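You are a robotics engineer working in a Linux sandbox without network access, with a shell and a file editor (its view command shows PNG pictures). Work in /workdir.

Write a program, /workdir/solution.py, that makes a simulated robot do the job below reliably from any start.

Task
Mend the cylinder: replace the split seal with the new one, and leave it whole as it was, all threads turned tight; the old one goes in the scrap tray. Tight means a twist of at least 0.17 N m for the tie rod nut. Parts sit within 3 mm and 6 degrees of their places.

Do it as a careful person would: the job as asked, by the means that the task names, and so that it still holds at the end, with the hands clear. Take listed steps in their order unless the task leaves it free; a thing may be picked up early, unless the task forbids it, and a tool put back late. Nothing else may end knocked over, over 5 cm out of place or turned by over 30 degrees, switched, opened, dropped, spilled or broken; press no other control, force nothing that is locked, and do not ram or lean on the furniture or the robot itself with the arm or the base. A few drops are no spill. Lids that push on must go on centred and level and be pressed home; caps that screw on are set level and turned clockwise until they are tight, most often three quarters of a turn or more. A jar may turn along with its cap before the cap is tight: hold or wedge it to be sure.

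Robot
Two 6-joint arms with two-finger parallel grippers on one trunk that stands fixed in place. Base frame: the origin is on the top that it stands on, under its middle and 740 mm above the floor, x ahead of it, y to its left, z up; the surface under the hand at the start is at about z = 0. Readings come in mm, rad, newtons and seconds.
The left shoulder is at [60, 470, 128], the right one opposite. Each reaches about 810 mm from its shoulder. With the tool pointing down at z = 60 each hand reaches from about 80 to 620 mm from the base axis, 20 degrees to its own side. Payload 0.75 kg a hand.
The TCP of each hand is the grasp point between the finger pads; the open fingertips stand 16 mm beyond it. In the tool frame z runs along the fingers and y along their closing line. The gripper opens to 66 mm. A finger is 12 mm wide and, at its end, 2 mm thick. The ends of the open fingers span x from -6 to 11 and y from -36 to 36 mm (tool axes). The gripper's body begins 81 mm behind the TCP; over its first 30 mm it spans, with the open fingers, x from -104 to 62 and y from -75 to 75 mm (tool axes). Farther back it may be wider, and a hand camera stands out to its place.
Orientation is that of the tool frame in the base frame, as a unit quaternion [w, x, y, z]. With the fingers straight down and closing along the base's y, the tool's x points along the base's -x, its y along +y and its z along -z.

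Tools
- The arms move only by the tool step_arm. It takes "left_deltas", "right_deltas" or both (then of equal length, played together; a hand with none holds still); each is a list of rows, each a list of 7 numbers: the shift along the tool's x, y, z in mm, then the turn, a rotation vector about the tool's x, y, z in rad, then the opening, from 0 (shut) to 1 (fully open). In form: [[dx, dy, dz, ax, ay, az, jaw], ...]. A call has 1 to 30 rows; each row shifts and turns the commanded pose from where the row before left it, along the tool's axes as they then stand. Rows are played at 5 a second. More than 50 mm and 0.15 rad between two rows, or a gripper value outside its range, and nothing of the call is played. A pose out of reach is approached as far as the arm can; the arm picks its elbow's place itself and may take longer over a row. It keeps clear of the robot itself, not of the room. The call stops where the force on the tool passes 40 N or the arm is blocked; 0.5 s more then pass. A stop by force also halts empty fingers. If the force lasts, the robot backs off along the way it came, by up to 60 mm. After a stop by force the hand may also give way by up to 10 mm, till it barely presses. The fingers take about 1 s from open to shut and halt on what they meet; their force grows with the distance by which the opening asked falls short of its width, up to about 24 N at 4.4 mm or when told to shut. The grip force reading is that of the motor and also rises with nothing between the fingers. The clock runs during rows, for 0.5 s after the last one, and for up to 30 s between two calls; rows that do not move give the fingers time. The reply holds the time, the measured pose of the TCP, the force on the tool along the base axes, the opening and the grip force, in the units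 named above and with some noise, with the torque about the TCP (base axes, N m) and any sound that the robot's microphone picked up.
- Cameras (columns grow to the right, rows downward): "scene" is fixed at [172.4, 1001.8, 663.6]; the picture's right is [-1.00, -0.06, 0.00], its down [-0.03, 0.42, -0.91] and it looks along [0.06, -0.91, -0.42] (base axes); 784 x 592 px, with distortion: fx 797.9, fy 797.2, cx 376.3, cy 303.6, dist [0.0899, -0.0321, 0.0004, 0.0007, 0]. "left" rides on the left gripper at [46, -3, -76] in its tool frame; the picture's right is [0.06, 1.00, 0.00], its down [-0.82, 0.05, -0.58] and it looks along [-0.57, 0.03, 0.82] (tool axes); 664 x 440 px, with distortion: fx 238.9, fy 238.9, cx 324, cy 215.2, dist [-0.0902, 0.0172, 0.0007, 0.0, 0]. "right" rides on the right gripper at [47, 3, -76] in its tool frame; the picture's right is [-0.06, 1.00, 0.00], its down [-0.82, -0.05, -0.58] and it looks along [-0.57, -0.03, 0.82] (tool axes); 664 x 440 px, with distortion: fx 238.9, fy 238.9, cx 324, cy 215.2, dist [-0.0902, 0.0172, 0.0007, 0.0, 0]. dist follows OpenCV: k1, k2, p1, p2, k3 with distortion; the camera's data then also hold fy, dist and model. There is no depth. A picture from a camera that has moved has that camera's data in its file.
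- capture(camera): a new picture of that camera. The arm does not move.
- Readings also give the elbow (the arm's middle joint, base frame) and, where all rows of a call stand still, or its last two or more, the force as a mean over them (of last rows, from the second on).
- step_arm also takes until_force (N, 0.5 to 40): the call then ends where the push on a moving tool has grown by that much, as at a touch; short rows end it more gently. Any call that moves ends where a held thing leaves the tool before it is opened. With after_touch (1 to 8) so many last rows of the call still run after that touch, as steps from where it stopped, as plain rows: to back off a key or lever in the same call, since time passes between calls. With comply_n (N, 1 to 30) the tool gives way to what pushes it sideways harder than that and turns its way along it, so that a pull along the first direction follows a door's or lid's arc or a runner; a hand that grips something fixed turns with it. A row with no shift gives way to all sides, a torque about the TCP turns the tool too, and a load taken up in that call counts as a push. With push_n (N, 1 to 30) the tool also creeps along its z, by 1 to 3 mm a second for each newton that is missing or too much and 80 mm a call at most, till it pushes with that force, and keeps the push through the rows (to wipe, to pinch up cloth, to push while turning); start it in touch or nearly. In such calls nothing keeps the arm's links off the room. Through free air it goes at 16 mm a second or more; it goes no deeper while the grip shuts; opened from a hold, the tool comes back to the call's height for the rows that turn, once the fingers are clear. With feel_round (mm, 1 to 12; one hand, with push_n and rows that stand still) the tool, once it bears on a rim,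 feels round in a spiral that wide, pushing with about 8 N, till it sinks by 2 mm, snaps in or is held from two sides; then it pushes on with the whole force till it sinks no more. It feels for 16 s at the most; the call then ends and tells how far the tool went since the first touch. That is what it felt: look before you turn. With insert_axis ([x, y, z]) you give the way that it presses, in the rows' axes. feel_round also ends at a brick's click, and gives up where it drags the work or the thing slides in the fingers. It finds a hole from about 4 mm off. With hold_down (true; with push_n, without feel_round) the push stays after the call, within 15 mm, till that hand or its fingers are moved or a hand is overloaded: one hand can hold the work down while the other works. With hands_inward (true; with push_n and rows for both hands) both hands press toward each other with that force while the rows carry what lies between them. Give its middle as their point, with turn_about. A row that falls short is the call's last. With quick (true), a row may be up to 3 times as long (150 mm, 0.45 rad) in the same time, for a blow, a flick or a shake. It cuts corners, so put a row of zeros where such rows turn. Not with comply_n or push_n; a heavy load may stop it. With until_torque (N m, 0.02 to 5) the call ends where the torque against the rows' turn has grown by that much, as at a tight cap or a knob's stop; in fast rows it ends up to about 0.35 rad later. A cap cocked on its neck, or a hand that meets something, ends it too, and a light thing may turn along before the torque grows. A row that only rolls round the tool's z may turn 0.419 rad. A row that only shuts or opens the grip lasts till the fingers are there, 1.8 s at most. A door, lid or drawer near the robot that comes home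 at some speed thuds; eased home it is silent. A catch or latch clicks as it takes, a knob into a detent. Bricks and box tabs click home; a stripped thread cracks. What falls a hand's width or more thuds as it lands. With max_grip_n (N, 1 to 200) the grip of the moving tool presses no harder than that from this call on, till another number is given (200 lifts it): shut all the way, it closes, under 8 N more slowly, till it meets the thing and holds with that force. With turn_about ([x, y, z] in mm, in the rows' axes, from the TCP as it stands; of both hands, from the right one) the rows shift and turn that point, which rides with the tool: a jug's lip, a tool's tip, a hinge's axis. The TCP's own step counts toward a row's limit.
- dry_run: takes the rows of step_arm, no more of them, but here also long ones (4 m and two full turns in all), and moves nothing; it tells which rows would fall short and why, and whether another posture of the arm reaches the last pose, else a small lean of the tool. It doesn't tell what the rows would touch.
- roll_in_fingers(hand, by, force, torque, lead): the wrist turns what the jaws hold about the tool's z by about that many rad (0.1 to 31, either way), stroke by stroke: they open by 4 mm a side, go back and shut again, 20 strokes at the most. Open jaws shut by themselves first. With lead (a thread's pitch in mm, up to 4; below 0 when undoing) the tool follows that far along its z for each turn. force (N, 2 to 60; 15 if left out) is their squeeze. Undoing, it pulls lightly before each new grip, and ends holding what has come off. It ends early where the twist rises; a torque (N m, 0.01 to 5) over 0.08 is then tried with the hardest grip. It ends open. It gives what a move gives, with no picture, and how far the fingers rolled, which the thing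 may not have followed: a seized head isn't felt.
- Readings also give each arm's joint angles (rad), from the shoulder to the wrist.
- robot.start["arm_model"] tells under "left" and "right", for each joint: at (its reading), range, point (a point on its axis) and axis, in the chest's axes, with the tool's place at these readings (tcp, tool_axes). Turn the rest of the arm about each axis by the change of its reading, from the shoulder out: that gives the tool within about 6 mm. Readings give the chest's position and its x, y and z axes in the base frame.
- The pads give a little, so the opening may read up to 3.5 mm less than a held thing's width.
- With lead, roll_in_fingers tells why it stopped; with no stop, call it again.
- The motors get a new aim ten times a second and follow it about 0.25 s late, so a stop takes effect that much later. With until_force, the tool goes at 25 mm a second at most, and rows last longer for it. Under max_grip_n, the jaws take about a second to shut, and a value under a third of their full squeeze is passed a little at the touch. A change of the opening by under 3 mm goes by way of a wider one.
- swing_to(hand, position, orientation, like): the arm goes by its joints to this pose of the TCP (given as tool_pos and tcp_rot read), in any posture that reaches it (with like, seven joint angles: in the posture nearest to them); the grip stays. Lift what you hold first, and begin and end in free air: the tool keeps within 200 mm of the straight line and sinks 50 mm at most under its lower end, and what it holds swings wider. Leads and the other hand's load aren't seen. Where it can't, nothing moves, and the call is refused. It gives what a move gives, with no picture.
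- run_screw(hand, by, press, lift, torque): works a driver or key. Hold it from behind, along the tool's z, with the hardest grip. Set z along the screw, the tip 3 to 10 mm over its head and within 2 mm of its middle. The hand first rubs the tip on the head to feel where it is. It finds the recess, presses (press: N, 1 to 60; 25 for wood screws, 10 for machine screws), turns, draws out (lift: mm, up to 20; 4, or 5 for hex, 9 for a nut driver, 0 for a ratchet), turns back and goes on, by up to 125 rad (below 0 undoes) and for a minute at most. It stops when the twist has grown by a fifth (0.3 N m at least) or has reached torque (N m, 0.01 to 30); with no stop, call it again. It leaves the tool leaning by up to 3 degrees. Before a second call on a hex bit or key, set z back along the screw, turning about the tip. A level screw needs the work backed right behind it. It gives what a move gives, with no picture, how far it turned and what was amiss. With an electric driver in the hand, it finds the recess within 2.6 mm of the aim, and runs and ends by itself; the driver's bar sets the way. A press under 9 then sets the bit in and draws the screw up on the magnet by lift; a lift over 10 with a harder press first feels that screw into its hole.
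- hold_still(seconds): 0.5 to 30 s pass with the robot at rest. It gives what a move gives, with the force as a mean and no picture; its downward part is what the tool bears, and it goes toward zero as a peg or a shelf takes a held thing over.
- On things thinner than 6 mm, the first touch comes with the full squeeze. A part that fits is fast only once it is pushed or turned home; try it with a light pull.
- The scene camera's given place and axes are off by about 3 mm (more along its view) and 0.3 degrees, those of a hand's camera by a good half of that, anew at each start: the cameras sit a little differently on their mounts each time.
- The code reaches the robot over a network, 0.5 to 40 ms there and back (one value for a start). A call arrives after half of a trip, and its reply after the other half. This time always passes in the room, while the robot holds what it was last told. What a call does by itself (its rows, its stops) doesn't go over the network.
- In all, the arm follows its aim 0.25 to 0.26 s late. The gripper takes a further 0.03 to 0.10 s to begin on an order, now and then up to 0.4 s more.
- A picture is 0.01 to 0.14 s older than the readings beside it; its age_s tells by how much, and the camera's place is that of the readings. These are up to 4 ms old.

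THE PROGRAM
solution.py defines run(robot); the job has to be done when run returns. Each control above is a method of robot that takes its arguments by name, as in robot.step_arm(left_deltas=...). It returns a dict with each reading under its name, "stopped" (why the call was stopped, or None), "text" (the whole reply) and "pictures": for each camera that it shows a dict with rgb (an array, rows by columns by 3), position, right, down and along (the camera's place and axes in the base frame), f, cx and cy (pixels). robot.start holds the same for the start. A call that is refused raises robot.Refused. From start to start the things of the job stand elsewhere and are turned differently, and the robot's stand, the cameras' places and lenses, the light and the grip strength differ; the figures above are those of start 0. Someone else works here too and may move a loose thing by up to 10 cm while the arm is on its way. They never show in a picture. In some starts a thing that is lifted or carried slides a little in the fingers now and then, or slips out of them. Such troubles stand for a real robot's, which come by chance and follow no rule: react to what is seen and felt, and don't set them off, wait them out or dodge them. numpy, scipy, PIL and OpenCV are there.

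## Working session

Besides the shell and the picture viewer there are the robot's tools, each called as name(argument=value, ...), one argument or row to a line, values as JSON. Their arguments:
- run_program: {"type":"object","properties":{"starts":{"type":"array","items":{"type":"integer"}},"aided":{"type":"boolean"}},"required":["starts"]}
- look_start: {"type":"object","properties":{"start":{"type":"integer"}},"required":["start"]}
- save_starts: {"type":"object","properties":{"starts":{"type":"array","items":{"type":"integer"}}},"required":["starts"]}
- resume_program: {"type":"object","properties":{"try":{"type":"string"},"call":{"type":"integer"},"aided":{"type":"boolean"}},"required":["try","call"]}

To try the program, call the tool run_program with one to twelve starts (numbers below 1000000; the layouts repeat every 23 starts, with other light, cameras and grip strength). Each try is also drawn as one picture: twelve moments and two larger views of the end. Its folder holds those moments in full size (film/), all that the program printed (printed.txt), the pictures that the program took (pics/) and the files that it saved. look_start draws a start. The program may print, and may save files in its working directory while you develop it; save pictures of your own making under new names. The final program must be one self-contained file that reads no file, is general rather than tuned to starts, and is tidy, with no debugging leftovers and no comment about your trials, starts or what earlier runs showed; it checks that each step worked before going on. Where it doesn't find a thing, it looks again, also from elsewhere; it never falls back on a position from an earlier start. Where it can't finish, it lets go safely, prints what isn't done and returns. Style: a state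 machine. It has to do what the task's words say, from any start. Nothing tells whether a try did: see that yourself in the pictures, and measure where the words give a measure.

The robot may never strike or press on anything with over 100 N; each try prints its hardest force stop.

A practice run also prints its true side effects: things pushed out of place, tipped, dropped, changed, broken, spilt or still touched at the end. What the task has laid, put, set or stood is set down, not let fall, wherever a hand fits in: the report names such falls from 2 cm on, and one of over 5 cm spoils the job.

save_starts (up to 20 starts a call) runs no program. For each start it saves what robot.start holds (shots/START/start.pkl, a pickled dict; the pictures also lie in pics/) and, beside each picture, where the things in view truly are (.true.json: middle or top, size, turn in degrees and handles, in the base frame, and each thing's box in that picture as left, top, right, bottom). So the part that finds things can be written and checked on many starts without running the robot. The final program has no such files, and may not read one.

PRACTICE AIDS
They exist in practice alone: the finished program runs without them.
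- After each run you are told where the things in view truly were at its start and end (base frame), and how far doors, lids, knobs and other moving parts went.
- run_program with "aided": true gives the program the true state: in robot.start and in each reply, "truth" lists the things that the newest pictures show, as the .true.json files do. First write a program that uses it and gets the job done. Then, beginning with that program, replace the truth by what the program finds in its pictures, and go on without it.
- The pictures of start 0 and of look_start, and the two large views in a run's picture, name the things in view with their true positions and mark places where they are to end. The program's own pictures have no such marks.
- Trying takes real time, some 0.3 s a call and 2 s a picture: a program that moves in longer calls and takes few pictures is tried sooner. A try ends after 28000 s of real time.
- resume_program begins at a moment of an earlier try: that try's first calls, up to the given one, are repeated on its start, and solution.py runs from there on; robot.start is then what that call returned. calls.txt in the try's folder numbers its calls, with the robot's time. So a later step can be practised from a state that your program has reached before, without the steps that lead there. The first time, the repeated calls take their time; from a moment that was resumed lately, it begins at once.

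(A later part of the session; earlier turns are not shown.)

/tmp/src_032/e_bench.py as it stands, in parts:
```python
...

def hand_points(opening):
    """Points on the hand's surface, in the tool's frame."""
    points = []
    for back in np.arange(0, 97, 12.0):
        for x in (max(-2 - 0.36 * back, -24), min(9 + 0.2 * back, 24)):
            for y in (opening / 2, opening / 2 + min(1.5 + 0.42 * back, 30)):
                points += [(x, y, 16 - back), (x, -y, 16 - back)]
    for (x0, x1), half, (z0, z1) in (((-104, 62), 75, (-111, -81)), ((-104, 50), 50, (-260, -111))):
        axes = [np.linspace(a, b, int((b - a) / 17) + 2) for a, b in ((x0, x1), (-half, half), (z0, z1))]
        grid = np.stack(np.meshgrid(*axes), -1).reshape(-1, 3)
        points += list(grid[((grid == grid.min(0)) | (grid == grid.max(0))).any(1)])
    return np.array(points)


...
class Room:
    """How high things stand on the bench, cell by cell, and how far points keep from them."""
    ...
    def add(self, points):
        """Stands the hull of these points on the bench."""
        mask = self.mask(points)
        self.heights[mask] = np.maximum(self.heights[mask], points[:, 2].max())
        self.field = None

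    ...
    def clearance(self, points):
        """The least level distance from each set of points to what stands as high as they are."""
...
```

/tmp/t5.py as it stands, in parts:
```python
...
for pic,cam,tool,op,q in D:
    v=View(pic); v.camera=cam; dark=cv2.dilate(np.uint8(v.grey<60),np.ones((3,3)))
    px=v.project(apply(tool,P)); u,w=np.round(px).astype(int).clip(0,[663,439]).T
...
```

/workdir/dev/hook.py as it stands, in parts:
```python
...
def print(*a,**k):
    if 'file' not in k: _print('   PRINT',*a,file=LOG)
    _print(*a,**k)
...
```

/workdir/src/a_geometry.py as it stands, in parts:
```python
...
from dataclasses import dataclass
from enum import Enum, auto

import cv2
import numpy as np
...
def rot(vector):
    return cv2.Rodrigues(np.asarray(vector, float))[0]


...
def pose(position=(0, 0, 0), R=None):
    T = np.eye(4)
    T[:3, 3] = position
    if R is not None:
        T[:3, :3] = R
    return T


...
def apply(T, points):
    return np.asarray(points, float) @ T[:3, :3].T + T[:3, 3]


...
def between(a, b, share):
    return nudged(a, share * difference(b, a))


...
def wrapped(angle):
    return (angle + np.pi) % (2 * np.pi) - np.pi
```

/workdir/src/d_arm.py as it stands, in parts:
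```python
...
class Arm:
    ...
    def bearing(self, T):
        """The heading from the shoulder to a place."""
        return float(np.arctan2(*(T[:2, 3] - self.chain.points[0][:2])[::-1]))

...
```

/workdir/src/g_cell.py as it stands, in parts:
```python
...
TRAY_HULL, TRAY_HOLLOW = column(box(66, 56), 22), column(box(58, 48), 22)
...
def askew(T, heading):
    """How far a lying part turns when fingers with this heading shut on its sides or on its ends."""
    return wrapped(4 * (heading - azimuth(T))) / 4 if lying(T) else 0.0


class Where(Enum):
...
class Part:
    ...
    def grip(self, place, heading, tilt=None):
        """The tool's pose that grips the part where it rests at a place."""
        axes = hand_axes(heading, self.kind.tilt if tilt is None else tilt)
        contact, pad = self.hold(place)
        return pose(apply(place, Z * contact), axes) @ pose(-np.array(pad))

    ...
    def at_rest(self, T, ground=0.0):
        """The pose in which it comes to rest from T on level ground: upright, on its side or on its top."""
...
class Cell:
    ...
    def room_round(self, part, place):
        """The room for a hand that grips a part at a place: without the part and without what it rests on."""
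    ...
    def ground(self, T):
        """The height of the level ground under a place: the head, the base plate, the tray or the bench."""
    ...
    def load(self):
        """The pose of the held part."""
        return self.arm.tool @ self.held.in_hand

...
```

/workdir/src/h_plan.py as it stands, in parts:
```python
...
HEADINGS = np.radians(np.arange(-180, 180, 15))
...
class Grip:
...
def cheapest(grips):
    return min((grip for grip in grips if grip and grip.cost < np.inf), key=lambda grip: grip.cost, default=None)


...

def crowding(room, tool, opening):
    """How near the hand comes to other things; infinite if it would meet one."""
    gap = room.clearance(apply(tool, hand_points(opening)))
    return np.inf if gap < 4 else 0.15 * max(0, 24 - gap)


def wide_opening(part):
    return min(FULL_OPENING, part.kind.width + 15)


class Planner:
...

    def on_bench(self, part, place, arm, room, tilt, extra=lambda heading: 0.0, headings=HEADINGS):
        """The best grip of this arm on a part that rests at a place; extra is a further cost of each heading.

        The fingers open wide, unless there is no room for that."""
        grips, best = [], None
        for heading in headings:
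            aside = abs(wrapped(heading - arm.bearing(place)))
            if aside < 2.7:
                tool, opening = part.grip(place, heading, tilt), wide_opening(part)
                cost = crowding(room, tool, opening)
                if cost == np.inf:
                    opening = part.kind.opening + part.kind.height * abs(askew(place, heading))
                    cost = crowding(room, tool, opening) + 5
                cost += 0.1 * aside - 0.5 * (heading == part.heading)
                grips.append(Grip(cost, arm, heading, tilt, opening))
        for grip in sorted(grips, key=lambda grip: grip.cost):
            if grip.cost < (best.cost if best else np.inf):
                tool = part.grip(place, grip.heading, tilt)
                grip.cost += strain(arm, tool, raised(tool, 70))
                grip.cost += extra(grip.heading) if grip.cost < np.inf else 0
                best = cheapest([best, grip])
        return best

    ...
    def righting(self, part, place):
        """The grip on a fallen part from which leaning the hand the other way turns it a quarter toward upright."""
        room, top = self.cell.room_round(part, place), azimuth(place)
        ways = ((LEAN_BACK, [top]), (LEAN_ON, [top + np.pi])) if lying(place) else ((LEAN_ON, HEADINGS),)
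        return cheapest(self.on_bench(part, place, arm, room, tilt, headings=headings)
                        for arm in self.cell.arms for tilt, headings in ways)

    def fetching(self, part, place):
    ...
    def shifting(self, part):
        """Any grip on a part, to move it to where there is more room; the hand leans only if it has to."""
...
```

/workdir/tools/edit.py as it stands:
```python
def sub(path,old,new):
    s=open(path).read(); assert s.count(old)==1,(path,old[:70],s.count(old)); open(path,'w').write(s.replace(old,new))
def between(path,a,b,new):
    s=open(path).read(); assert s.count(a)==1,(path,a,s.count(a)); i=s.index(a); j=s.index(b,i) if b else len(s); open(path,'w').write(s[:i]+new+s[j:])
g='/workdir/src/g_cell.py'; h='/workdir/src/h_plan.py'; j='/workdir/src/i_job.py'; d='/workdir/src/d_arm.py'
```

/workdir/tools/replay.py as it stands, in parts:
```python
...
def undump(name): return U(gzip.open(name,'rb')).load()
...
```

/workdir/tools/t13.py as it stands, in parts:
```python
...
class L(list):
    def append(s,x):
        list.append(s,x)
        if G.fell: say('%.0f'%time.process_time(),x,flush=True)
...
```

run_program(
  starts=[146],
  aided=true,
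)

```text
start 146: the program ran to its end; ended at 96 s after 77 calls; force stops 0; side effects: none; picture: runs/035_start146/film.png
truly, at the start (base frame, mm): piston rod middle [243.0, -100.0, 98.0], turned -90.0 degrees; new seal middle [102.0, -105.0, 7.0], turned -154.0 degrees; cylinder barrel middle [243.0, -100.0, 74.0], turned -90.0 degrees; cylinder head middle [237.0, -100.0, 129.0], turned -90.0 degrees; tie rod nut middle [215.0, -72.0, 143.0], turned -90.0 degrees; tie rod nut middle [271.0, -72.0, 143.0], turned -90.0 degrees; tie rod nut middle [215.0, -128.0, 143.0], turned -90.0 degrees; tie rod nut middle [271.0, -128.0, 143.0], turned -90.0 degrees; scrap tray top [243.0, -390.0, 4.0], turned -90.0 degrees; bellows cup middle [348.0, 445.0, 15.0], turned -90.0 degrees; bellows cup middle [348.0, 510.0, 15.0], turned -90.0 degrees; brass stem nut middle [278.0, 445.0, 7.0], turned -90.0 degrees; scrap tray middle [243.0, -390.0, 11.0], turned -90.0 degrees; brass stem nut middle [278.0, 510.0, 7.0], turned -90.0 degrees; backing plate middle [206.0, 450.0, 16.0], turned -90.0 degrees; bellows cup middle [348.0, 380.0, 15.0], turned -90.0 degrees
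truly, at the end (base frame, mm): piston rod middle [243.0, -100.0, 98.0], turned -90.0 degrees; new seal middle [102.0, -105.0, 7.0], turned -154.0 degrees; cylinder barrel middle [243.0, -100.0, 74.0], turned -90.0 degrees; cylinder head middle [237.0, -100.0, 129.0], turned -90.0 degrees; tie rod nut middle [215.0, -72.0, 143.0], turned -90.0 degrees; tie rod nut middle [271.0, -72.0, 143.0], turned -90.0 degrees; tie rod nut middle [215.0, -128.0, 143.0], turned -90.0 degrees; tie rod nut middle [271.0, -128.0, 143.0], turned -90.0 degrees; scrap tray top [243.0, -390.0, 4.0], turned -90.0 degrees; brass stem nut middle [278.0, 380.0, 7.0], turned -90.0 degrees; bellows cup middle [348.0, 380.0, 15.0], turned -90.0 degrees; yellow-capped suction cup middle [68.0, -330.0, 22.0], turned -80.0 degrees; scrap tray middle [243.0, -390.0, 11.0], turned -90.0 degrees; leaflet middle [587.0, -212.0, 133.0], turned -85.0 degrees; backing plate middle [206.0, 450.0, 16.0], turned -90.0 degrees; brass stem nut middle [278.0, 445.0, 7.0], turned -90.0 degrees
```

```bash
cd /workdir/tools; sed -i 's/034_start/035_start/; s/\[783,591\]/[663,439]/' /tmp/t5.py; python3 /tmp/t5.py
```

```text
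19
```

View /workdir/v/a.png

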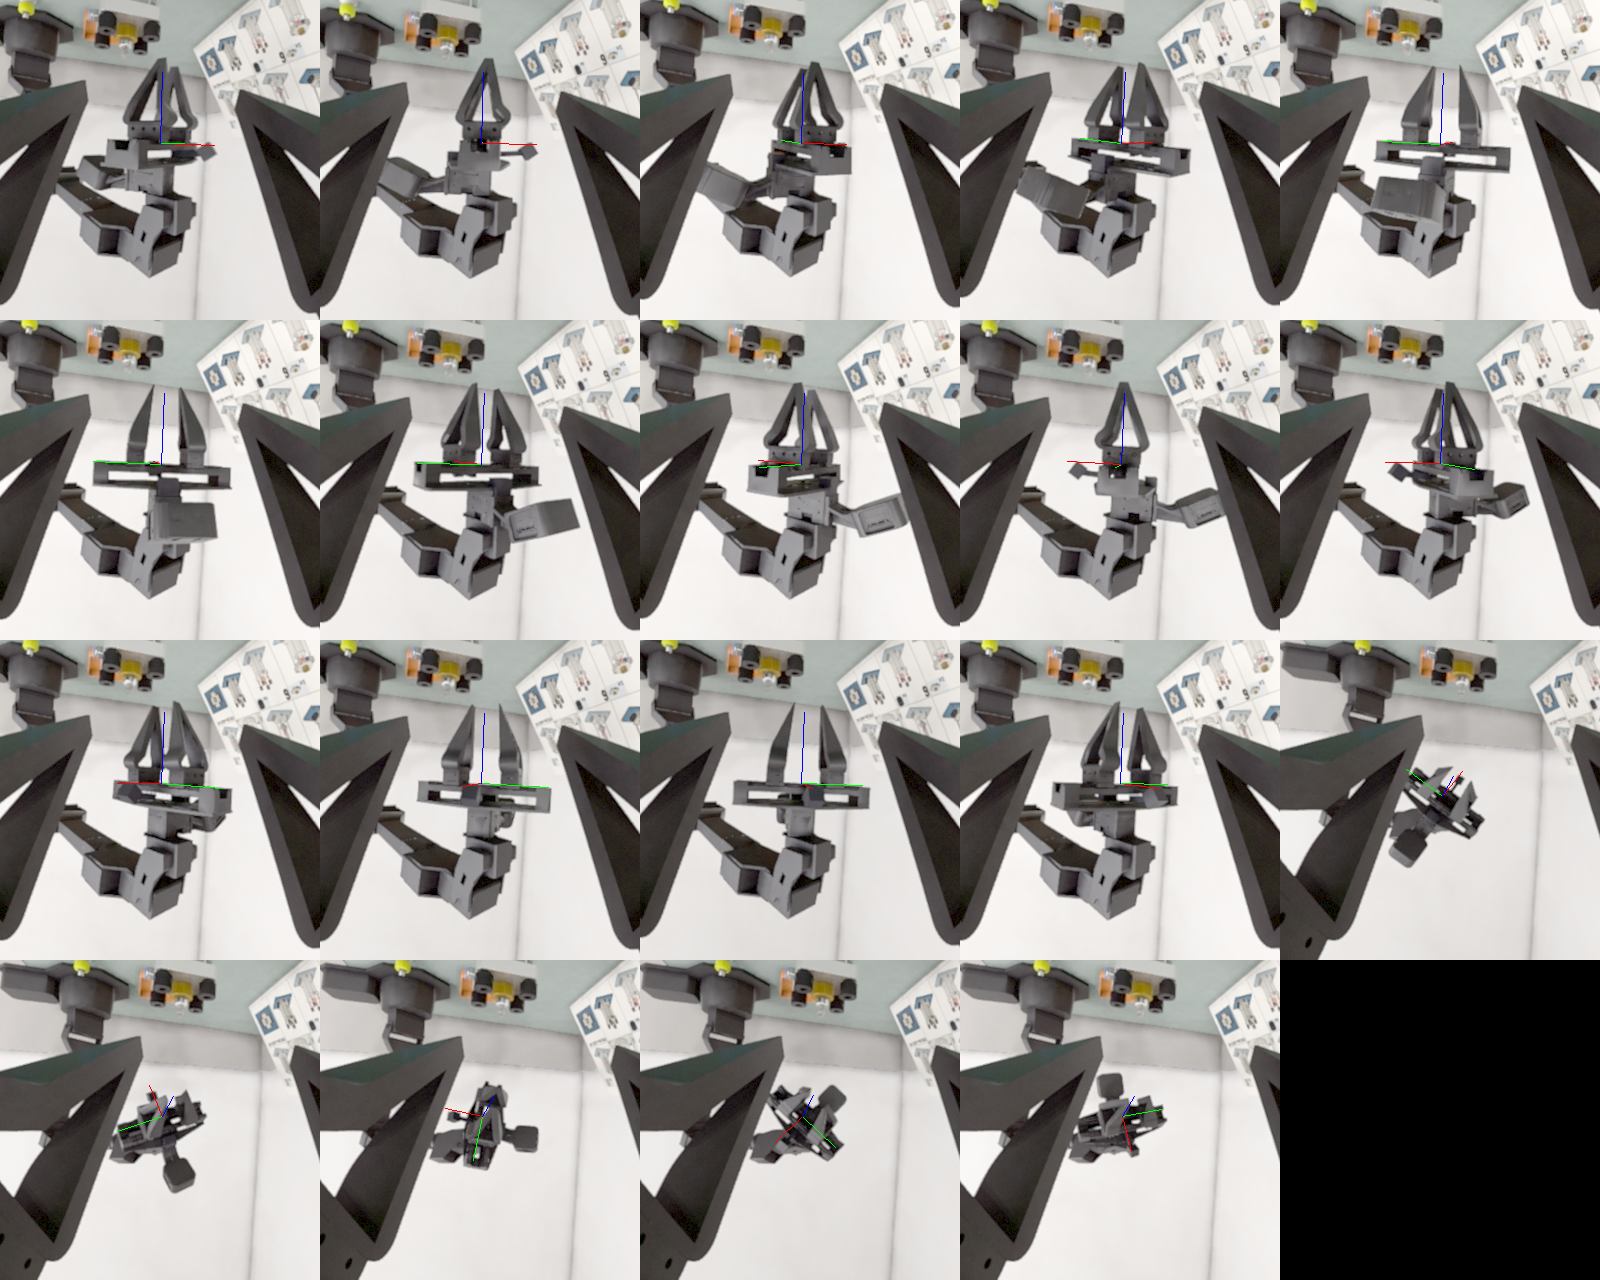

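View /workdir/v/b.png

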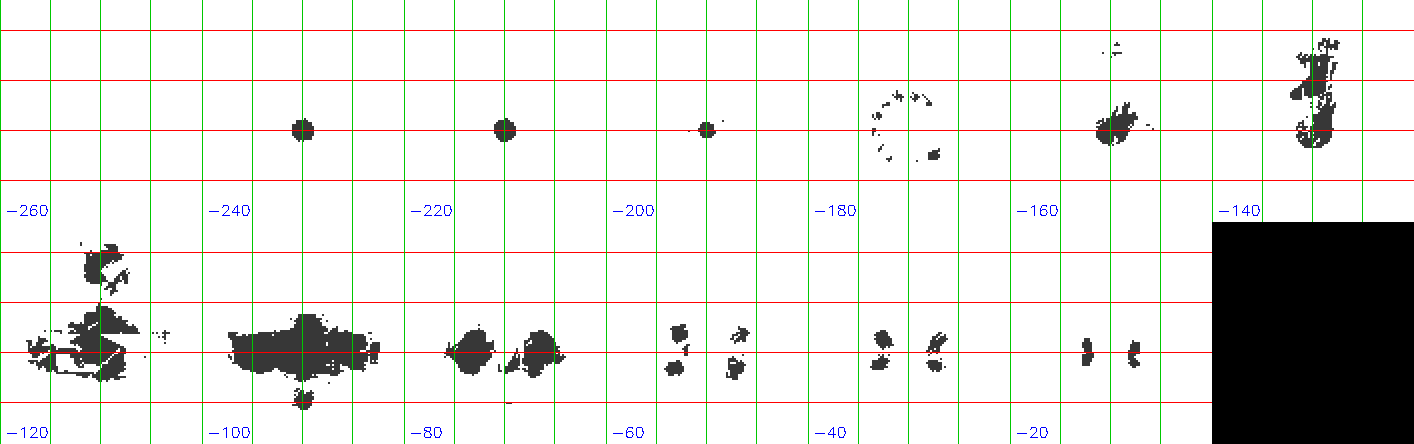

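```bash
cd /workdir/tools; sed -i 's/v.grey<60/v.grey<125/' /tmp/t5.py; python3 /tmp/t5.py; python3 - <<'E'
import numpy as np
V=np.load('/tmp/V.npy'); xs=np.arange(-130,91,2); ys=np.arange(-100,101,2); zs=np.arange(-260,21,2)
for k in range(0,110,4):
    s=V[:,:,k]
    def ext(m):
        i,j=np.nonzero(s&m); return (int(xs[i.min()]),int(xs[i.max()]),int(ys[j.min()]),int(ys[j.max()])) if len(i) else None
    X,Y=np.meshgrid(xs,ys,indexing='ij')
    print(zs[k],'all',ext(X<999),'rail',ext(abs(Y)>50),'block',ext(X<-55),'cube',ext(X>38))
E
```

```text
19
-260 all None rail None block None cube None
-252 all None rail None block None cube None
-244 all None rail None block None cube None
-236 all None rail None block None cube None
-228 all (-12, 10, -10, 12) rail None block None cube None
-220 all (-22, 20, -20, 22) rail None block None cube None
-212 all (-28, 26, -26, 28) rail None block None cube None
-204 all (-30, 30, -30, 30) rail None block None cube None
-196 all (-34, 32, -32, 32) rail None block None cube None
-188 all (-34, 34, -34, 34) rail None block None cube None
-180 all (-38, 36, -38, 38) rail None block None cube None
-172 all (-42, 38, -40, 42) rail None block None cube None
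-164 all (-44, 38, -40, 44) rail None block None cube None
-156 all (-44, 42, -42, 46) rail None block None cube (40, 42, 10, 10)
-148 all (-86, 16, -18, 42) rail None block (-86, -82, -8, -2) cube None
-140 all (-98, 18, -20, 28) rail None block (-98, -56, -20, 28) cube None
-132 all (-104, 14, -28, 30) rail None block (-104, -56, -22, 30) cube None
-124 all (-118, 12, -26, 30) rail None block (-118, -56, -24, 30) cube None
-116 all (-116, 14, -24, 28) rail None block (-116, -66, -22, 28) cube None
-108 all (-112, 24, -68, 64) rail (-10, 16, -68, 64) block (-112, -84, -18, 28) cube None
-100 all (-40, 50, -78, 78) rail (-26, 22, -78, 78) block None cube (48, 50, -2, 4)
-92 all (-40, 58, -78, 78) rail (-24, 22, -78, 78) block None cube (40, 58, -12, 12)
-84 all (-28, 56, -76, 76) rail (-22, 20, -76, 76) block None cube (42, 56, -10, 12)
-76 all (-22, 24, -46, 46) rail None block None cube None
-68 all (-24, 24, -46, 46) rail None block None cube None
-60 all (-32, 26, -46, 46) rail None block None cube None
-52 all (-32, 28, -44, 42) rail None block None cube None
-44 all (-28, 24, -42, 40) rail None block None cube None
```

View /workdir/v/b.png

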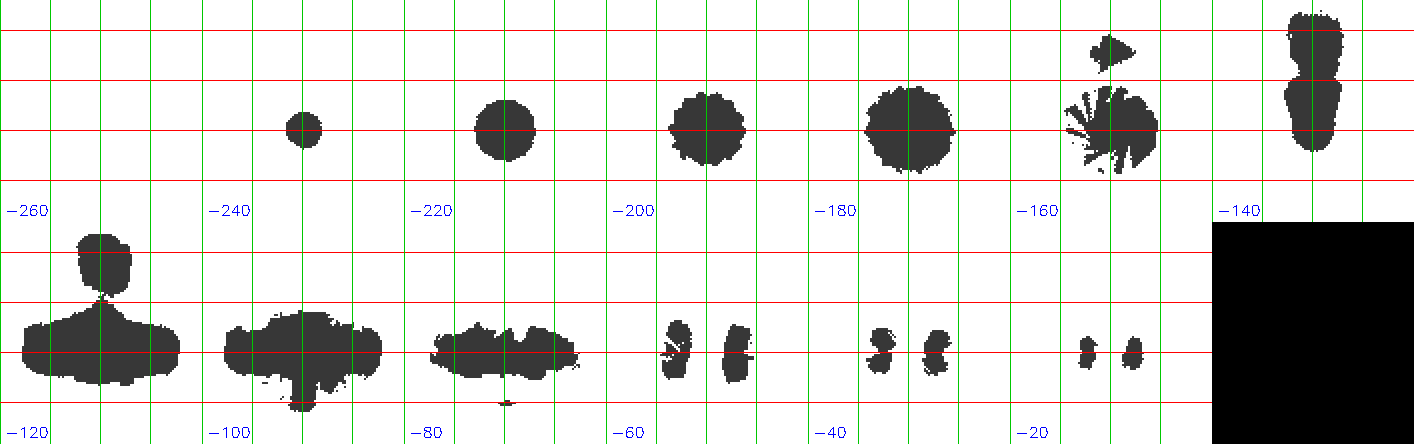

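```bash
cd /workdir; cat > /tmp/e3.py <<'E'
import sys,re; sys.path.insert(0,'/workdir/tools')
from edit import *
e='/workdir/src/e_bench.py'
sub(e,'''

def hand_points(opening):''','''
# The gripper's body as boxes (range of x, half width, range of z): roomy, and close round rail, cameras and wrist.
ROOMY_BODY = (((-104, 62), 75, (-111, -81)), ((-104, 50), 50, (-260, -111)))
CLOSE_BODY = (((-28, 26), 79, (-111, -79)), ((-44, 65), 18, (-111, -77)), ((-121, 24), 31, (-150, -99)),
              ((-52, 52), 52, (-260, -146)))


def hand_points(opening, body=ROOMY_BODY):''')
sub(e,'''in (((-104, 62), 75, (-111, -81)), ((-104, 50), 50, (-260, -111))):''','''in body:''')
sub(h,'''def crowding(room, tool, opening):''','''def crowding(room, tool, opening, body=ROOMY_BODY):''')
sub(h,'''apply(tool, hand_points(opening)))''','''apply(tool, hand_points(opening, body)))''')
between(h,'''    def on_bench(''','''        for grip in sorted(grips''','''    def on_bench(self, part, place, arm, room, tilt, extra=lambda heading: 0.0, headings=HEADINGS, cramped=False):
        """The best grip of this arm on a part that rests at a place; extra is a further cost of each heading.

        In a cramped place the hand may come closer to things, and its fingers may open less."""
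        grips, best = [], None
        for heading in headings:
            aside, tool = abs(wrapped(heading - arm.bearing(place))), part.grip(place, heading, tilt)
            ways = [(0, wide_opening(part), ROOMY_BODY)]
            if cramped:
                narrow = part.kind.opening + part.kind.height * abs(askew(place, heading))
                ways += [(3, wide_opening(part), CLOSE_BODY), (4, narrow, CLOSE_BODY)]
            for risk, opening, body in ways if aside < 2.7 else ():
                cost = risk + crowding(room, tool, opening, body) + 0.1 * aside - 0.5 * (heading == part.heading)
                if cost < np.inf:
                    grips.append(Grip(cost, arm, heading, tilt, opening))
                    break
''')
sub(h,'''        return cheapest(self.on_bench(part, place, arm, room, tilt,
                                      lambda heading: 2 * abs(tilt) + 6 * abs(askew(place, heading)), headings)
''','''        return cheapest(self.on_bench(part, place, arm, room, tilt, headings=headings, cramped=True,
                                      extra=lambda heading: 2 * abs(tilt) + 6 * abs(askew(place, heading)))
''')
sub(e,'''def hand_points(opening, body=ROOMY_BODY):''','''@lru_cache
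def hand_points(opening, body=ROOMY_BODY):''')
sub('/workdir/src/a_geometry.py','''from enum import Enum, auto
''','''from enum import Enum, auto
from functools import lru_cache
''')
E
python3 /tmp/e3.py; cat > /tmp/t6.py <<'E'
import sys; sys.path.insert(0,'/workdir/tools')
from replay import *
run=sys.argv[1]
job,_=undump(f'/workdir/runs/032_start{run}/state17.pkl'); c=job.cell; p=job.part; pl=job.planner; rng=np.random.default_rng(1)
for q in job.nuts: q.where=Where.LOST
job.new_seal.where=Where.LOST
t=time.time()
for x in range(150,-181,-20):
    row=''
    for y in range(150,-151,-20):
        xy=c.cylinder[:2,3]+[x,y]; T=pose([*xy,0]); z=c.ground(T)
        p.pose=p.at_rest(pose([*xy,0],rot(Z*rng.uniform(0,6.3))@rot(Y*1.57))@pose(-Z*11),z); p.where=Where.ON_BENCH
        r=Room(c.fixtures.heights); r.add(apply(c.tray,TRAY_HULL)) if z!=4 else 0; r.heights[r.heights<=z+3]=0
        if r.clearance(np.array([[*xy,z+5]]))<10: row+=' #'; continue
        g=pl.shifting(p); row+=' X' if not g else ' .' if crowding(c.room_round(p,p.pose),p.grip(p.pose,g.heading,g.tilt),36.4)<np.inf else ' o'
    print(f'{x:5d}',row,flush=True)
print(time.time()-t)
E
python3 /tmp/t6.py 214 > /tmp/o1 & python3 /tmp/t6.py 211 > /tmp/o2; wait; paste /tmp/o1 /tmp/o2
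```

```text
  150  # # # # # # # # # # # # # # # #	  150  . . # # # # # # # # X o . . . .
  130  # # # # # # # # # # # # # # # #	  130  . . # # # # # X X o . . . . . .
  110  # # # # # # # # # # # # # # # #	  110  . . . # X X X X o o . . . . . .
   90  . . . o X X X X X X X X X . o .	   90  . o . . X X o o o o . . . . . .
   70  . . . X # # # # # # # # X . . .	   70  . . . . X o X X X X X . . . . .
   50  . . . o . X X X X X X X # . . .	   50  . . . # . o X X X X . o . . . .
   30  o . . X . # # # # # # X # . . o	   30  . . . # . # # # # # # X . . . .
   10  . . . X . # # # # # # . # . o #	   10  . . . # . # # # # # # . X . o .
  -10  . . . . . # # # # # # . # . X #	  -10  . . . X . # # # # # # . # X # #
  -30  . . . X . # # # # # # . # X # #	  -30  . . . X . # # # # # # . # X # o
  -50  . . . . . o X X X X . . # o # X	  -50  . . . o . . X X X X . . # X # .
  -70  . . . . X . X X X . . . . . # #	  -70  . . . . # # # # # # # # . o # X
  -90  . . . . o . . . . . . . . . . .	  -90  . . . . . . . o o . . . . o # .
 -110  . . . . . . o . . . . . . . . .	 -110  . . . . o o o o o o o . . . # .
 -130  . . . . o . . o o . . . . . . .	 -130  . . . . . . . o o o . . . . # #
 -150  . . . . . . . . . . . . . . . .	 -150  . . . . . . . o . . . o . . . .
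 -170  . . . . . . . o . . . . . . . .	 -170  . . . . . . . . . . . . o . . .
86.21826696395874	113.07890129089355
```

```bash
cd /workdir; cat dev/stress.py; grep -h "held thing left the tool" runs/0{20,23,24,29,31}_*/log.txt | grep '!' | cut -c1-120; for r in 023_start10 024_start77 029_start115 029_start120; do n=$(grep -h "held thing left the tool" runs/$r/log.txt | grep '!' | awk '{print $2}'); for k in $n; do echo "# $r $k"; sed -n "$((k-4)),$((k))p" runs/$r/replies.txt | cut -c1-90; done; done
```

```text
S=int(os.getcwd().split('start')[-1]); RNG=np.random.default_rng(S+1000*int(os.getcwd().split('/')[-1][:3]))
class D: left=None; cell=None; open_rows=0; n=0; done={}
CHANCE={'nut':.15,'other':.75}; MOST=2
@wrap(Cell,'take')
def _(old,cell,part):
    old(cell,part); D.cell=cell; key=(part.name,apart(part.pose,part.home)<12); D.key=key
    D.left=RNG.uniform(30,280) if RNG.random()<CHANCE['nut' if part.kind is NUT_KIND else 'other'] and D.done.get(key,0)<MOST and not fallen(part.pose) else None
@wrap(Arm,'rows')
def _(old,arm,commands):
    rows=old(arm,commands)
    for r in rows[len(rows)-D.open_rows:]: r[6]=min(1,(arm.opening+9)/66)
    return rows
@wrap(Arm,'play')
def _(old,arm,path,*a,**k):
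    cell=D.cell
    if D.left is None or not cell.held: return old(arm,path,*a,**k)
    P=np.array([arm.tool_at(q)[:3,3] for q in (arm.angles,*path)]); d=np.cumsum(np.linalg.norm(np.diff(P,axis=0),axis=1))
    if d[-1]<D.left: D.left-=d[-1]; return old(arm,path,*a,**k)
    i=int(np.searchsorted(d,D.left)); path=(path+path[-1:]*2)[:min(30,i+3)]; D.left=None; D.open_rows=3; part=cell.held; D.done[D.key]=D.done.get(D.key,0)+1
    try: old(arm,path,*a,**k)
    finally: D.open_rows=0
    arm.set_jaw(0); R.hold_still(seconds=1.5); R.capture(camera='scene')
    log('#### DROP',R.n,part.name,'off' if D.key[1] else 'on','from',(cell.load[:3,3]-cell.cylinder[:3,3]).round(),'truth',R.true(tname(part),cell.load[:3,3]*[1,1,0]),'cyl',cell.cylinder[:2,3]+shift(cell)[:2])
    raise Trouble('dropped')
@wrap(Job,'step')
def _(old,job,state):
    if state in (State.SCREW,State.TIGHTEN) and len([n for n in job.nuts if n.where is Where.MOUNTED])>=1: log('#### REACHED NUTS'); return State.DONE
    return old(job,state)
   ! 459 ['stopped in row 7 (left hand): the held thing left the tool; the commanded pose is now the measured one']
   ! 655 ['stopped in row 1 (left hand): the held thing left the tool; the commanded pose is now the measured one']
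   ! 316 ['stopped in row 20 (left hand): the held thing left the tool; the commanded pose is now the measured one']
   ! 611 ['stopped in row 10 (right hand): the held thing left the tool; the commanded pose is now the measured one']
   ! 252 ['stopped in row 7 (right hand): the held thing left the tool; the commanded pose is now the measured one']
   ! 452 ['stopped in row 1 (right hand): the held thing left the tool; the commanded pose is now the measured one']
   ! 68 ['heard: thud', 'stopped in row 7 (right hand): the held thing left the tool; the commanded pose is now the meas
   ! 694 ['stopped in row 9 (right hand): the held thing left the tool; the commanded pose is now the measured one']
   ! 178 ['stopped in row 4 (left hand): the held thing left the tool; the commanded pose is now the measured one']
   ! 464 ['stopped in row 1 (left hand): the held thing left the tool; the commanded pose is now the measured one']
   ! 767 ['stopped in row 7 (right hand): the held thing left the tool; the commanded pose is now the measured one']
   ! 182 ['heard: thud', 'stopped in row 22 (left hand): the held thing left the tool; the commanded pose is now the mea
   ! 440 ['stopped in row 7 (left hand): the held thing left the tool; the commanded pose is now the measured one']
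   ! 70 ['stopped in row 1 (left hand): the held thing left the tool; the commanded pose is now the measured one']
   ! 230 ['heard: thud', 'stopped in row 16 (right hand): the held thing left the tool; the commanded pose is now the me
   ! 622 ['stopped in row 1 (right hand): the held thing left the tool; the commanded pose is now the measured one']
# 023_start10 316
312 577.3 step_arm {'left_deltas': 7} left [241.0, -5.7, 127.3] [0.3, -0.9, -8.8] [-0.28, 
313 577.3 capture {'camera': 'left'} right
314 580.3 step_arm {'left_deltas': 11} left [241.3, -5.0, 175.6] [1.0, -2.2, -8.1] [-0.28,
315 580.3 capture {'camera': 'left'} right
316 585.5 step_arm {'left_deltas': 20} left [240.6, -9.4, 266.1] [4.2, -11.6, 7.5] [0.25, 
# 023_start10 611
607 1035.9 step_arm {'right_deltas': 1} right [239.5, -137.7, 28.1] [-0.7, -1.4, -1.9] [0.
608 1037.0 step_arm {'right_deltas': 1} right [239.3, -137.9, 28.2] [-0.5, -2.9, 0.1] [0.2
609 1038.8 step_arm {'right_deltas': 6} right [241.0, -138.5, 66.2] [-0.7, 0.1, -7.5] [0.2
610 1038.8 capture {'camera': 'right'} right
611 1043.4 step_arm {'right_deltas': 30} right [243.1, -139.8, 183.4] [2.7, 5.8, 4.1] [-0.
# 024_start77 68
64 158.3 step_arm {'right_deltas': 1} right [270.7, -72.0, 168.0] [1.8, 3.7, 1.3] [-0.26, 
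65 159.6 step_arm {'right_deltas': 4} right [270.6, -71.7, 178.3] [0.0, -0.4, -6.2] [0.27,
66 161.2 step_arm {'right_deltas': 5} right [272.2, -72.0, 196.9] [-0.1, -1.5, -6.8] [0.29
67 161.2 capture {'camera': 'right'} right
68 168.9 step_arm {'right_deltas': 30} right [284.9, -76.9, 204.9] [-0.6, -3.3, -2.2] [0.2
# 024_start77 694
690 1280.2 step_arm {'right_deltas': 1} right [315.2, -238.0, 27.7] [-4.8, -3.6, -4.1] [0.
691 1281.2 step_arm {'right_deltas': 1} right [315.4, -238.0, 28.0] [0.3, 0.7, -0.3] [-0.0
692 1283.0 step_arm {'right_deltas': 6} right [316.5, -237.0, 67.7] [1.4, 0.9, -7.0] [0.14
693 1283.0 capture {'camera': 'right'} right
694 1287.6 step_arm {'right_deltas': 16} right [317.2, -237.7, 172.3] [1.1, 0.6, 3.6] [-0.
# 029_start115 182
178 362.9 step_arm {'left_deltas': 1} left [218.5, 28.0, 168.3] [-1.3, 5.2, -4.5] [-0.29, 
179 364.2 step_arm {'left_deltas': 4} left [218.8, 27.2, 181.2] [-0.9, 1.7, -6.1] [-0.36, 
180 365.6 step_arm {'left_deltas': 4} left [219.4, 26.8, 195.3] [-2.9, 9.6, -4.7] [-0.17, 
181 365.6 capture {'camera': 'left'} right
182 374.3 step_arm {'left_deltas': 30} left [295.5, 114.7, 217.3] [-5.9, 9.7, -6.1] [-0.23
# 029_start115 440
436 776.3 step_arm {'left_deltas': 3} left [122.9, 164.1, 42.9] [3.5, -9.2, -2.5] [0.37, 0
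437 777.5 step_arm {'left_deltas': 3} left [123.6, 165.9, 42.6] [2.4, -4.2, -6.6] [-0.36, 
438 778.2 step_arm {'left_deltas': 1} left [123.7, 165.9, 42.7] [0.3, -1.2, -1.6] [0.33, 0
439 779.3 step_arm {'left_deltas': 1} left [123.5, 165.7, 42.8] [0.4, -1.5, 0.4] [0.24, 0.
440 781.4 step_arm {'left_deltas': 7} left [125.8, 164.4, 83.5] [0.1, 0.1, 2.9] [0.39, -0.
# 029_start120 230
226 454.8 step_arm {'right_deltas': 1} right [271.1, -126.8, 166.2] [-6.0, -7.4, -3.2] [0.
227 456.1 step_arm {'right_deltas': 4} right [272.3, -125.3, 176.6] [-0.9, -1.3, -8.4] [0.
228 457.7 step_arm {'right_deltas': 5} right [269.8, -125.1, 192.9] [0.9, -1.4, -8.6] [0.3
229 457.7 capture {'camera': 'right'} right
230 465.8 step_arm {'right_deltas': 30} right [317.0, -179.1, 204.3] [-1.1, -2.6, -1.5] [0
# 029_start120 622
618 1109.2 step_arm {'right_deltas': 1} right [342.2, -263.5, 28.3] [-4.1, -2.5, -3.0] [0.
619 1110.3 step_arm {'right_deltas': 1} right [342.2, -263.5, 28.4] [-2.9, -2.5, 0.1] [0.1
620 1112.0 step_arm {'right_deltas': 6} right [340.1, -264.3, 67.3] [-1.5, -0.9, -8.0] [0.
621 1112.0 capture {'camera': 'right'} right
622 1113.0 step_arm {'right_deltas': 1} right [340.6, -263.7, 67.5] [-1.1, -1.0, -1.2] [0.
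```

```bash
cd /workdir && ls && wc -l src/*.py && cat tools/build.py && cat tools/mocks.sh
```

```text
dev
pics
runs
shots
solution.py
src
start0
tools
v
   100 src/a_geometry.py
   324 src/b_vision.py
    62 src/c_models.py
   313 src/d_arm.py
   113 src/e_bench.py
    98 src/f_search.py
   497 src/g_cell.py
   213 src/h_plan.py
   474 src/i_job.py
  2194 total
import sys,glob
parts=[open(f).read().strip('\n') for f in sorted(glob.glob('/workdir/src/*.py'))]
parts+=[open(f).read().strip('\n') for f in sys.argv[1:]]
open('/workdir/solution.py','w').write('\n\n\n'.join(parts)+'\n')
#!/bin/bash
cd /workdir/tools; printf '%s\n' "$@" | xargs -P2 -n1 python3 mock.py 2>&1 | cut -c1-${W:-380}
```

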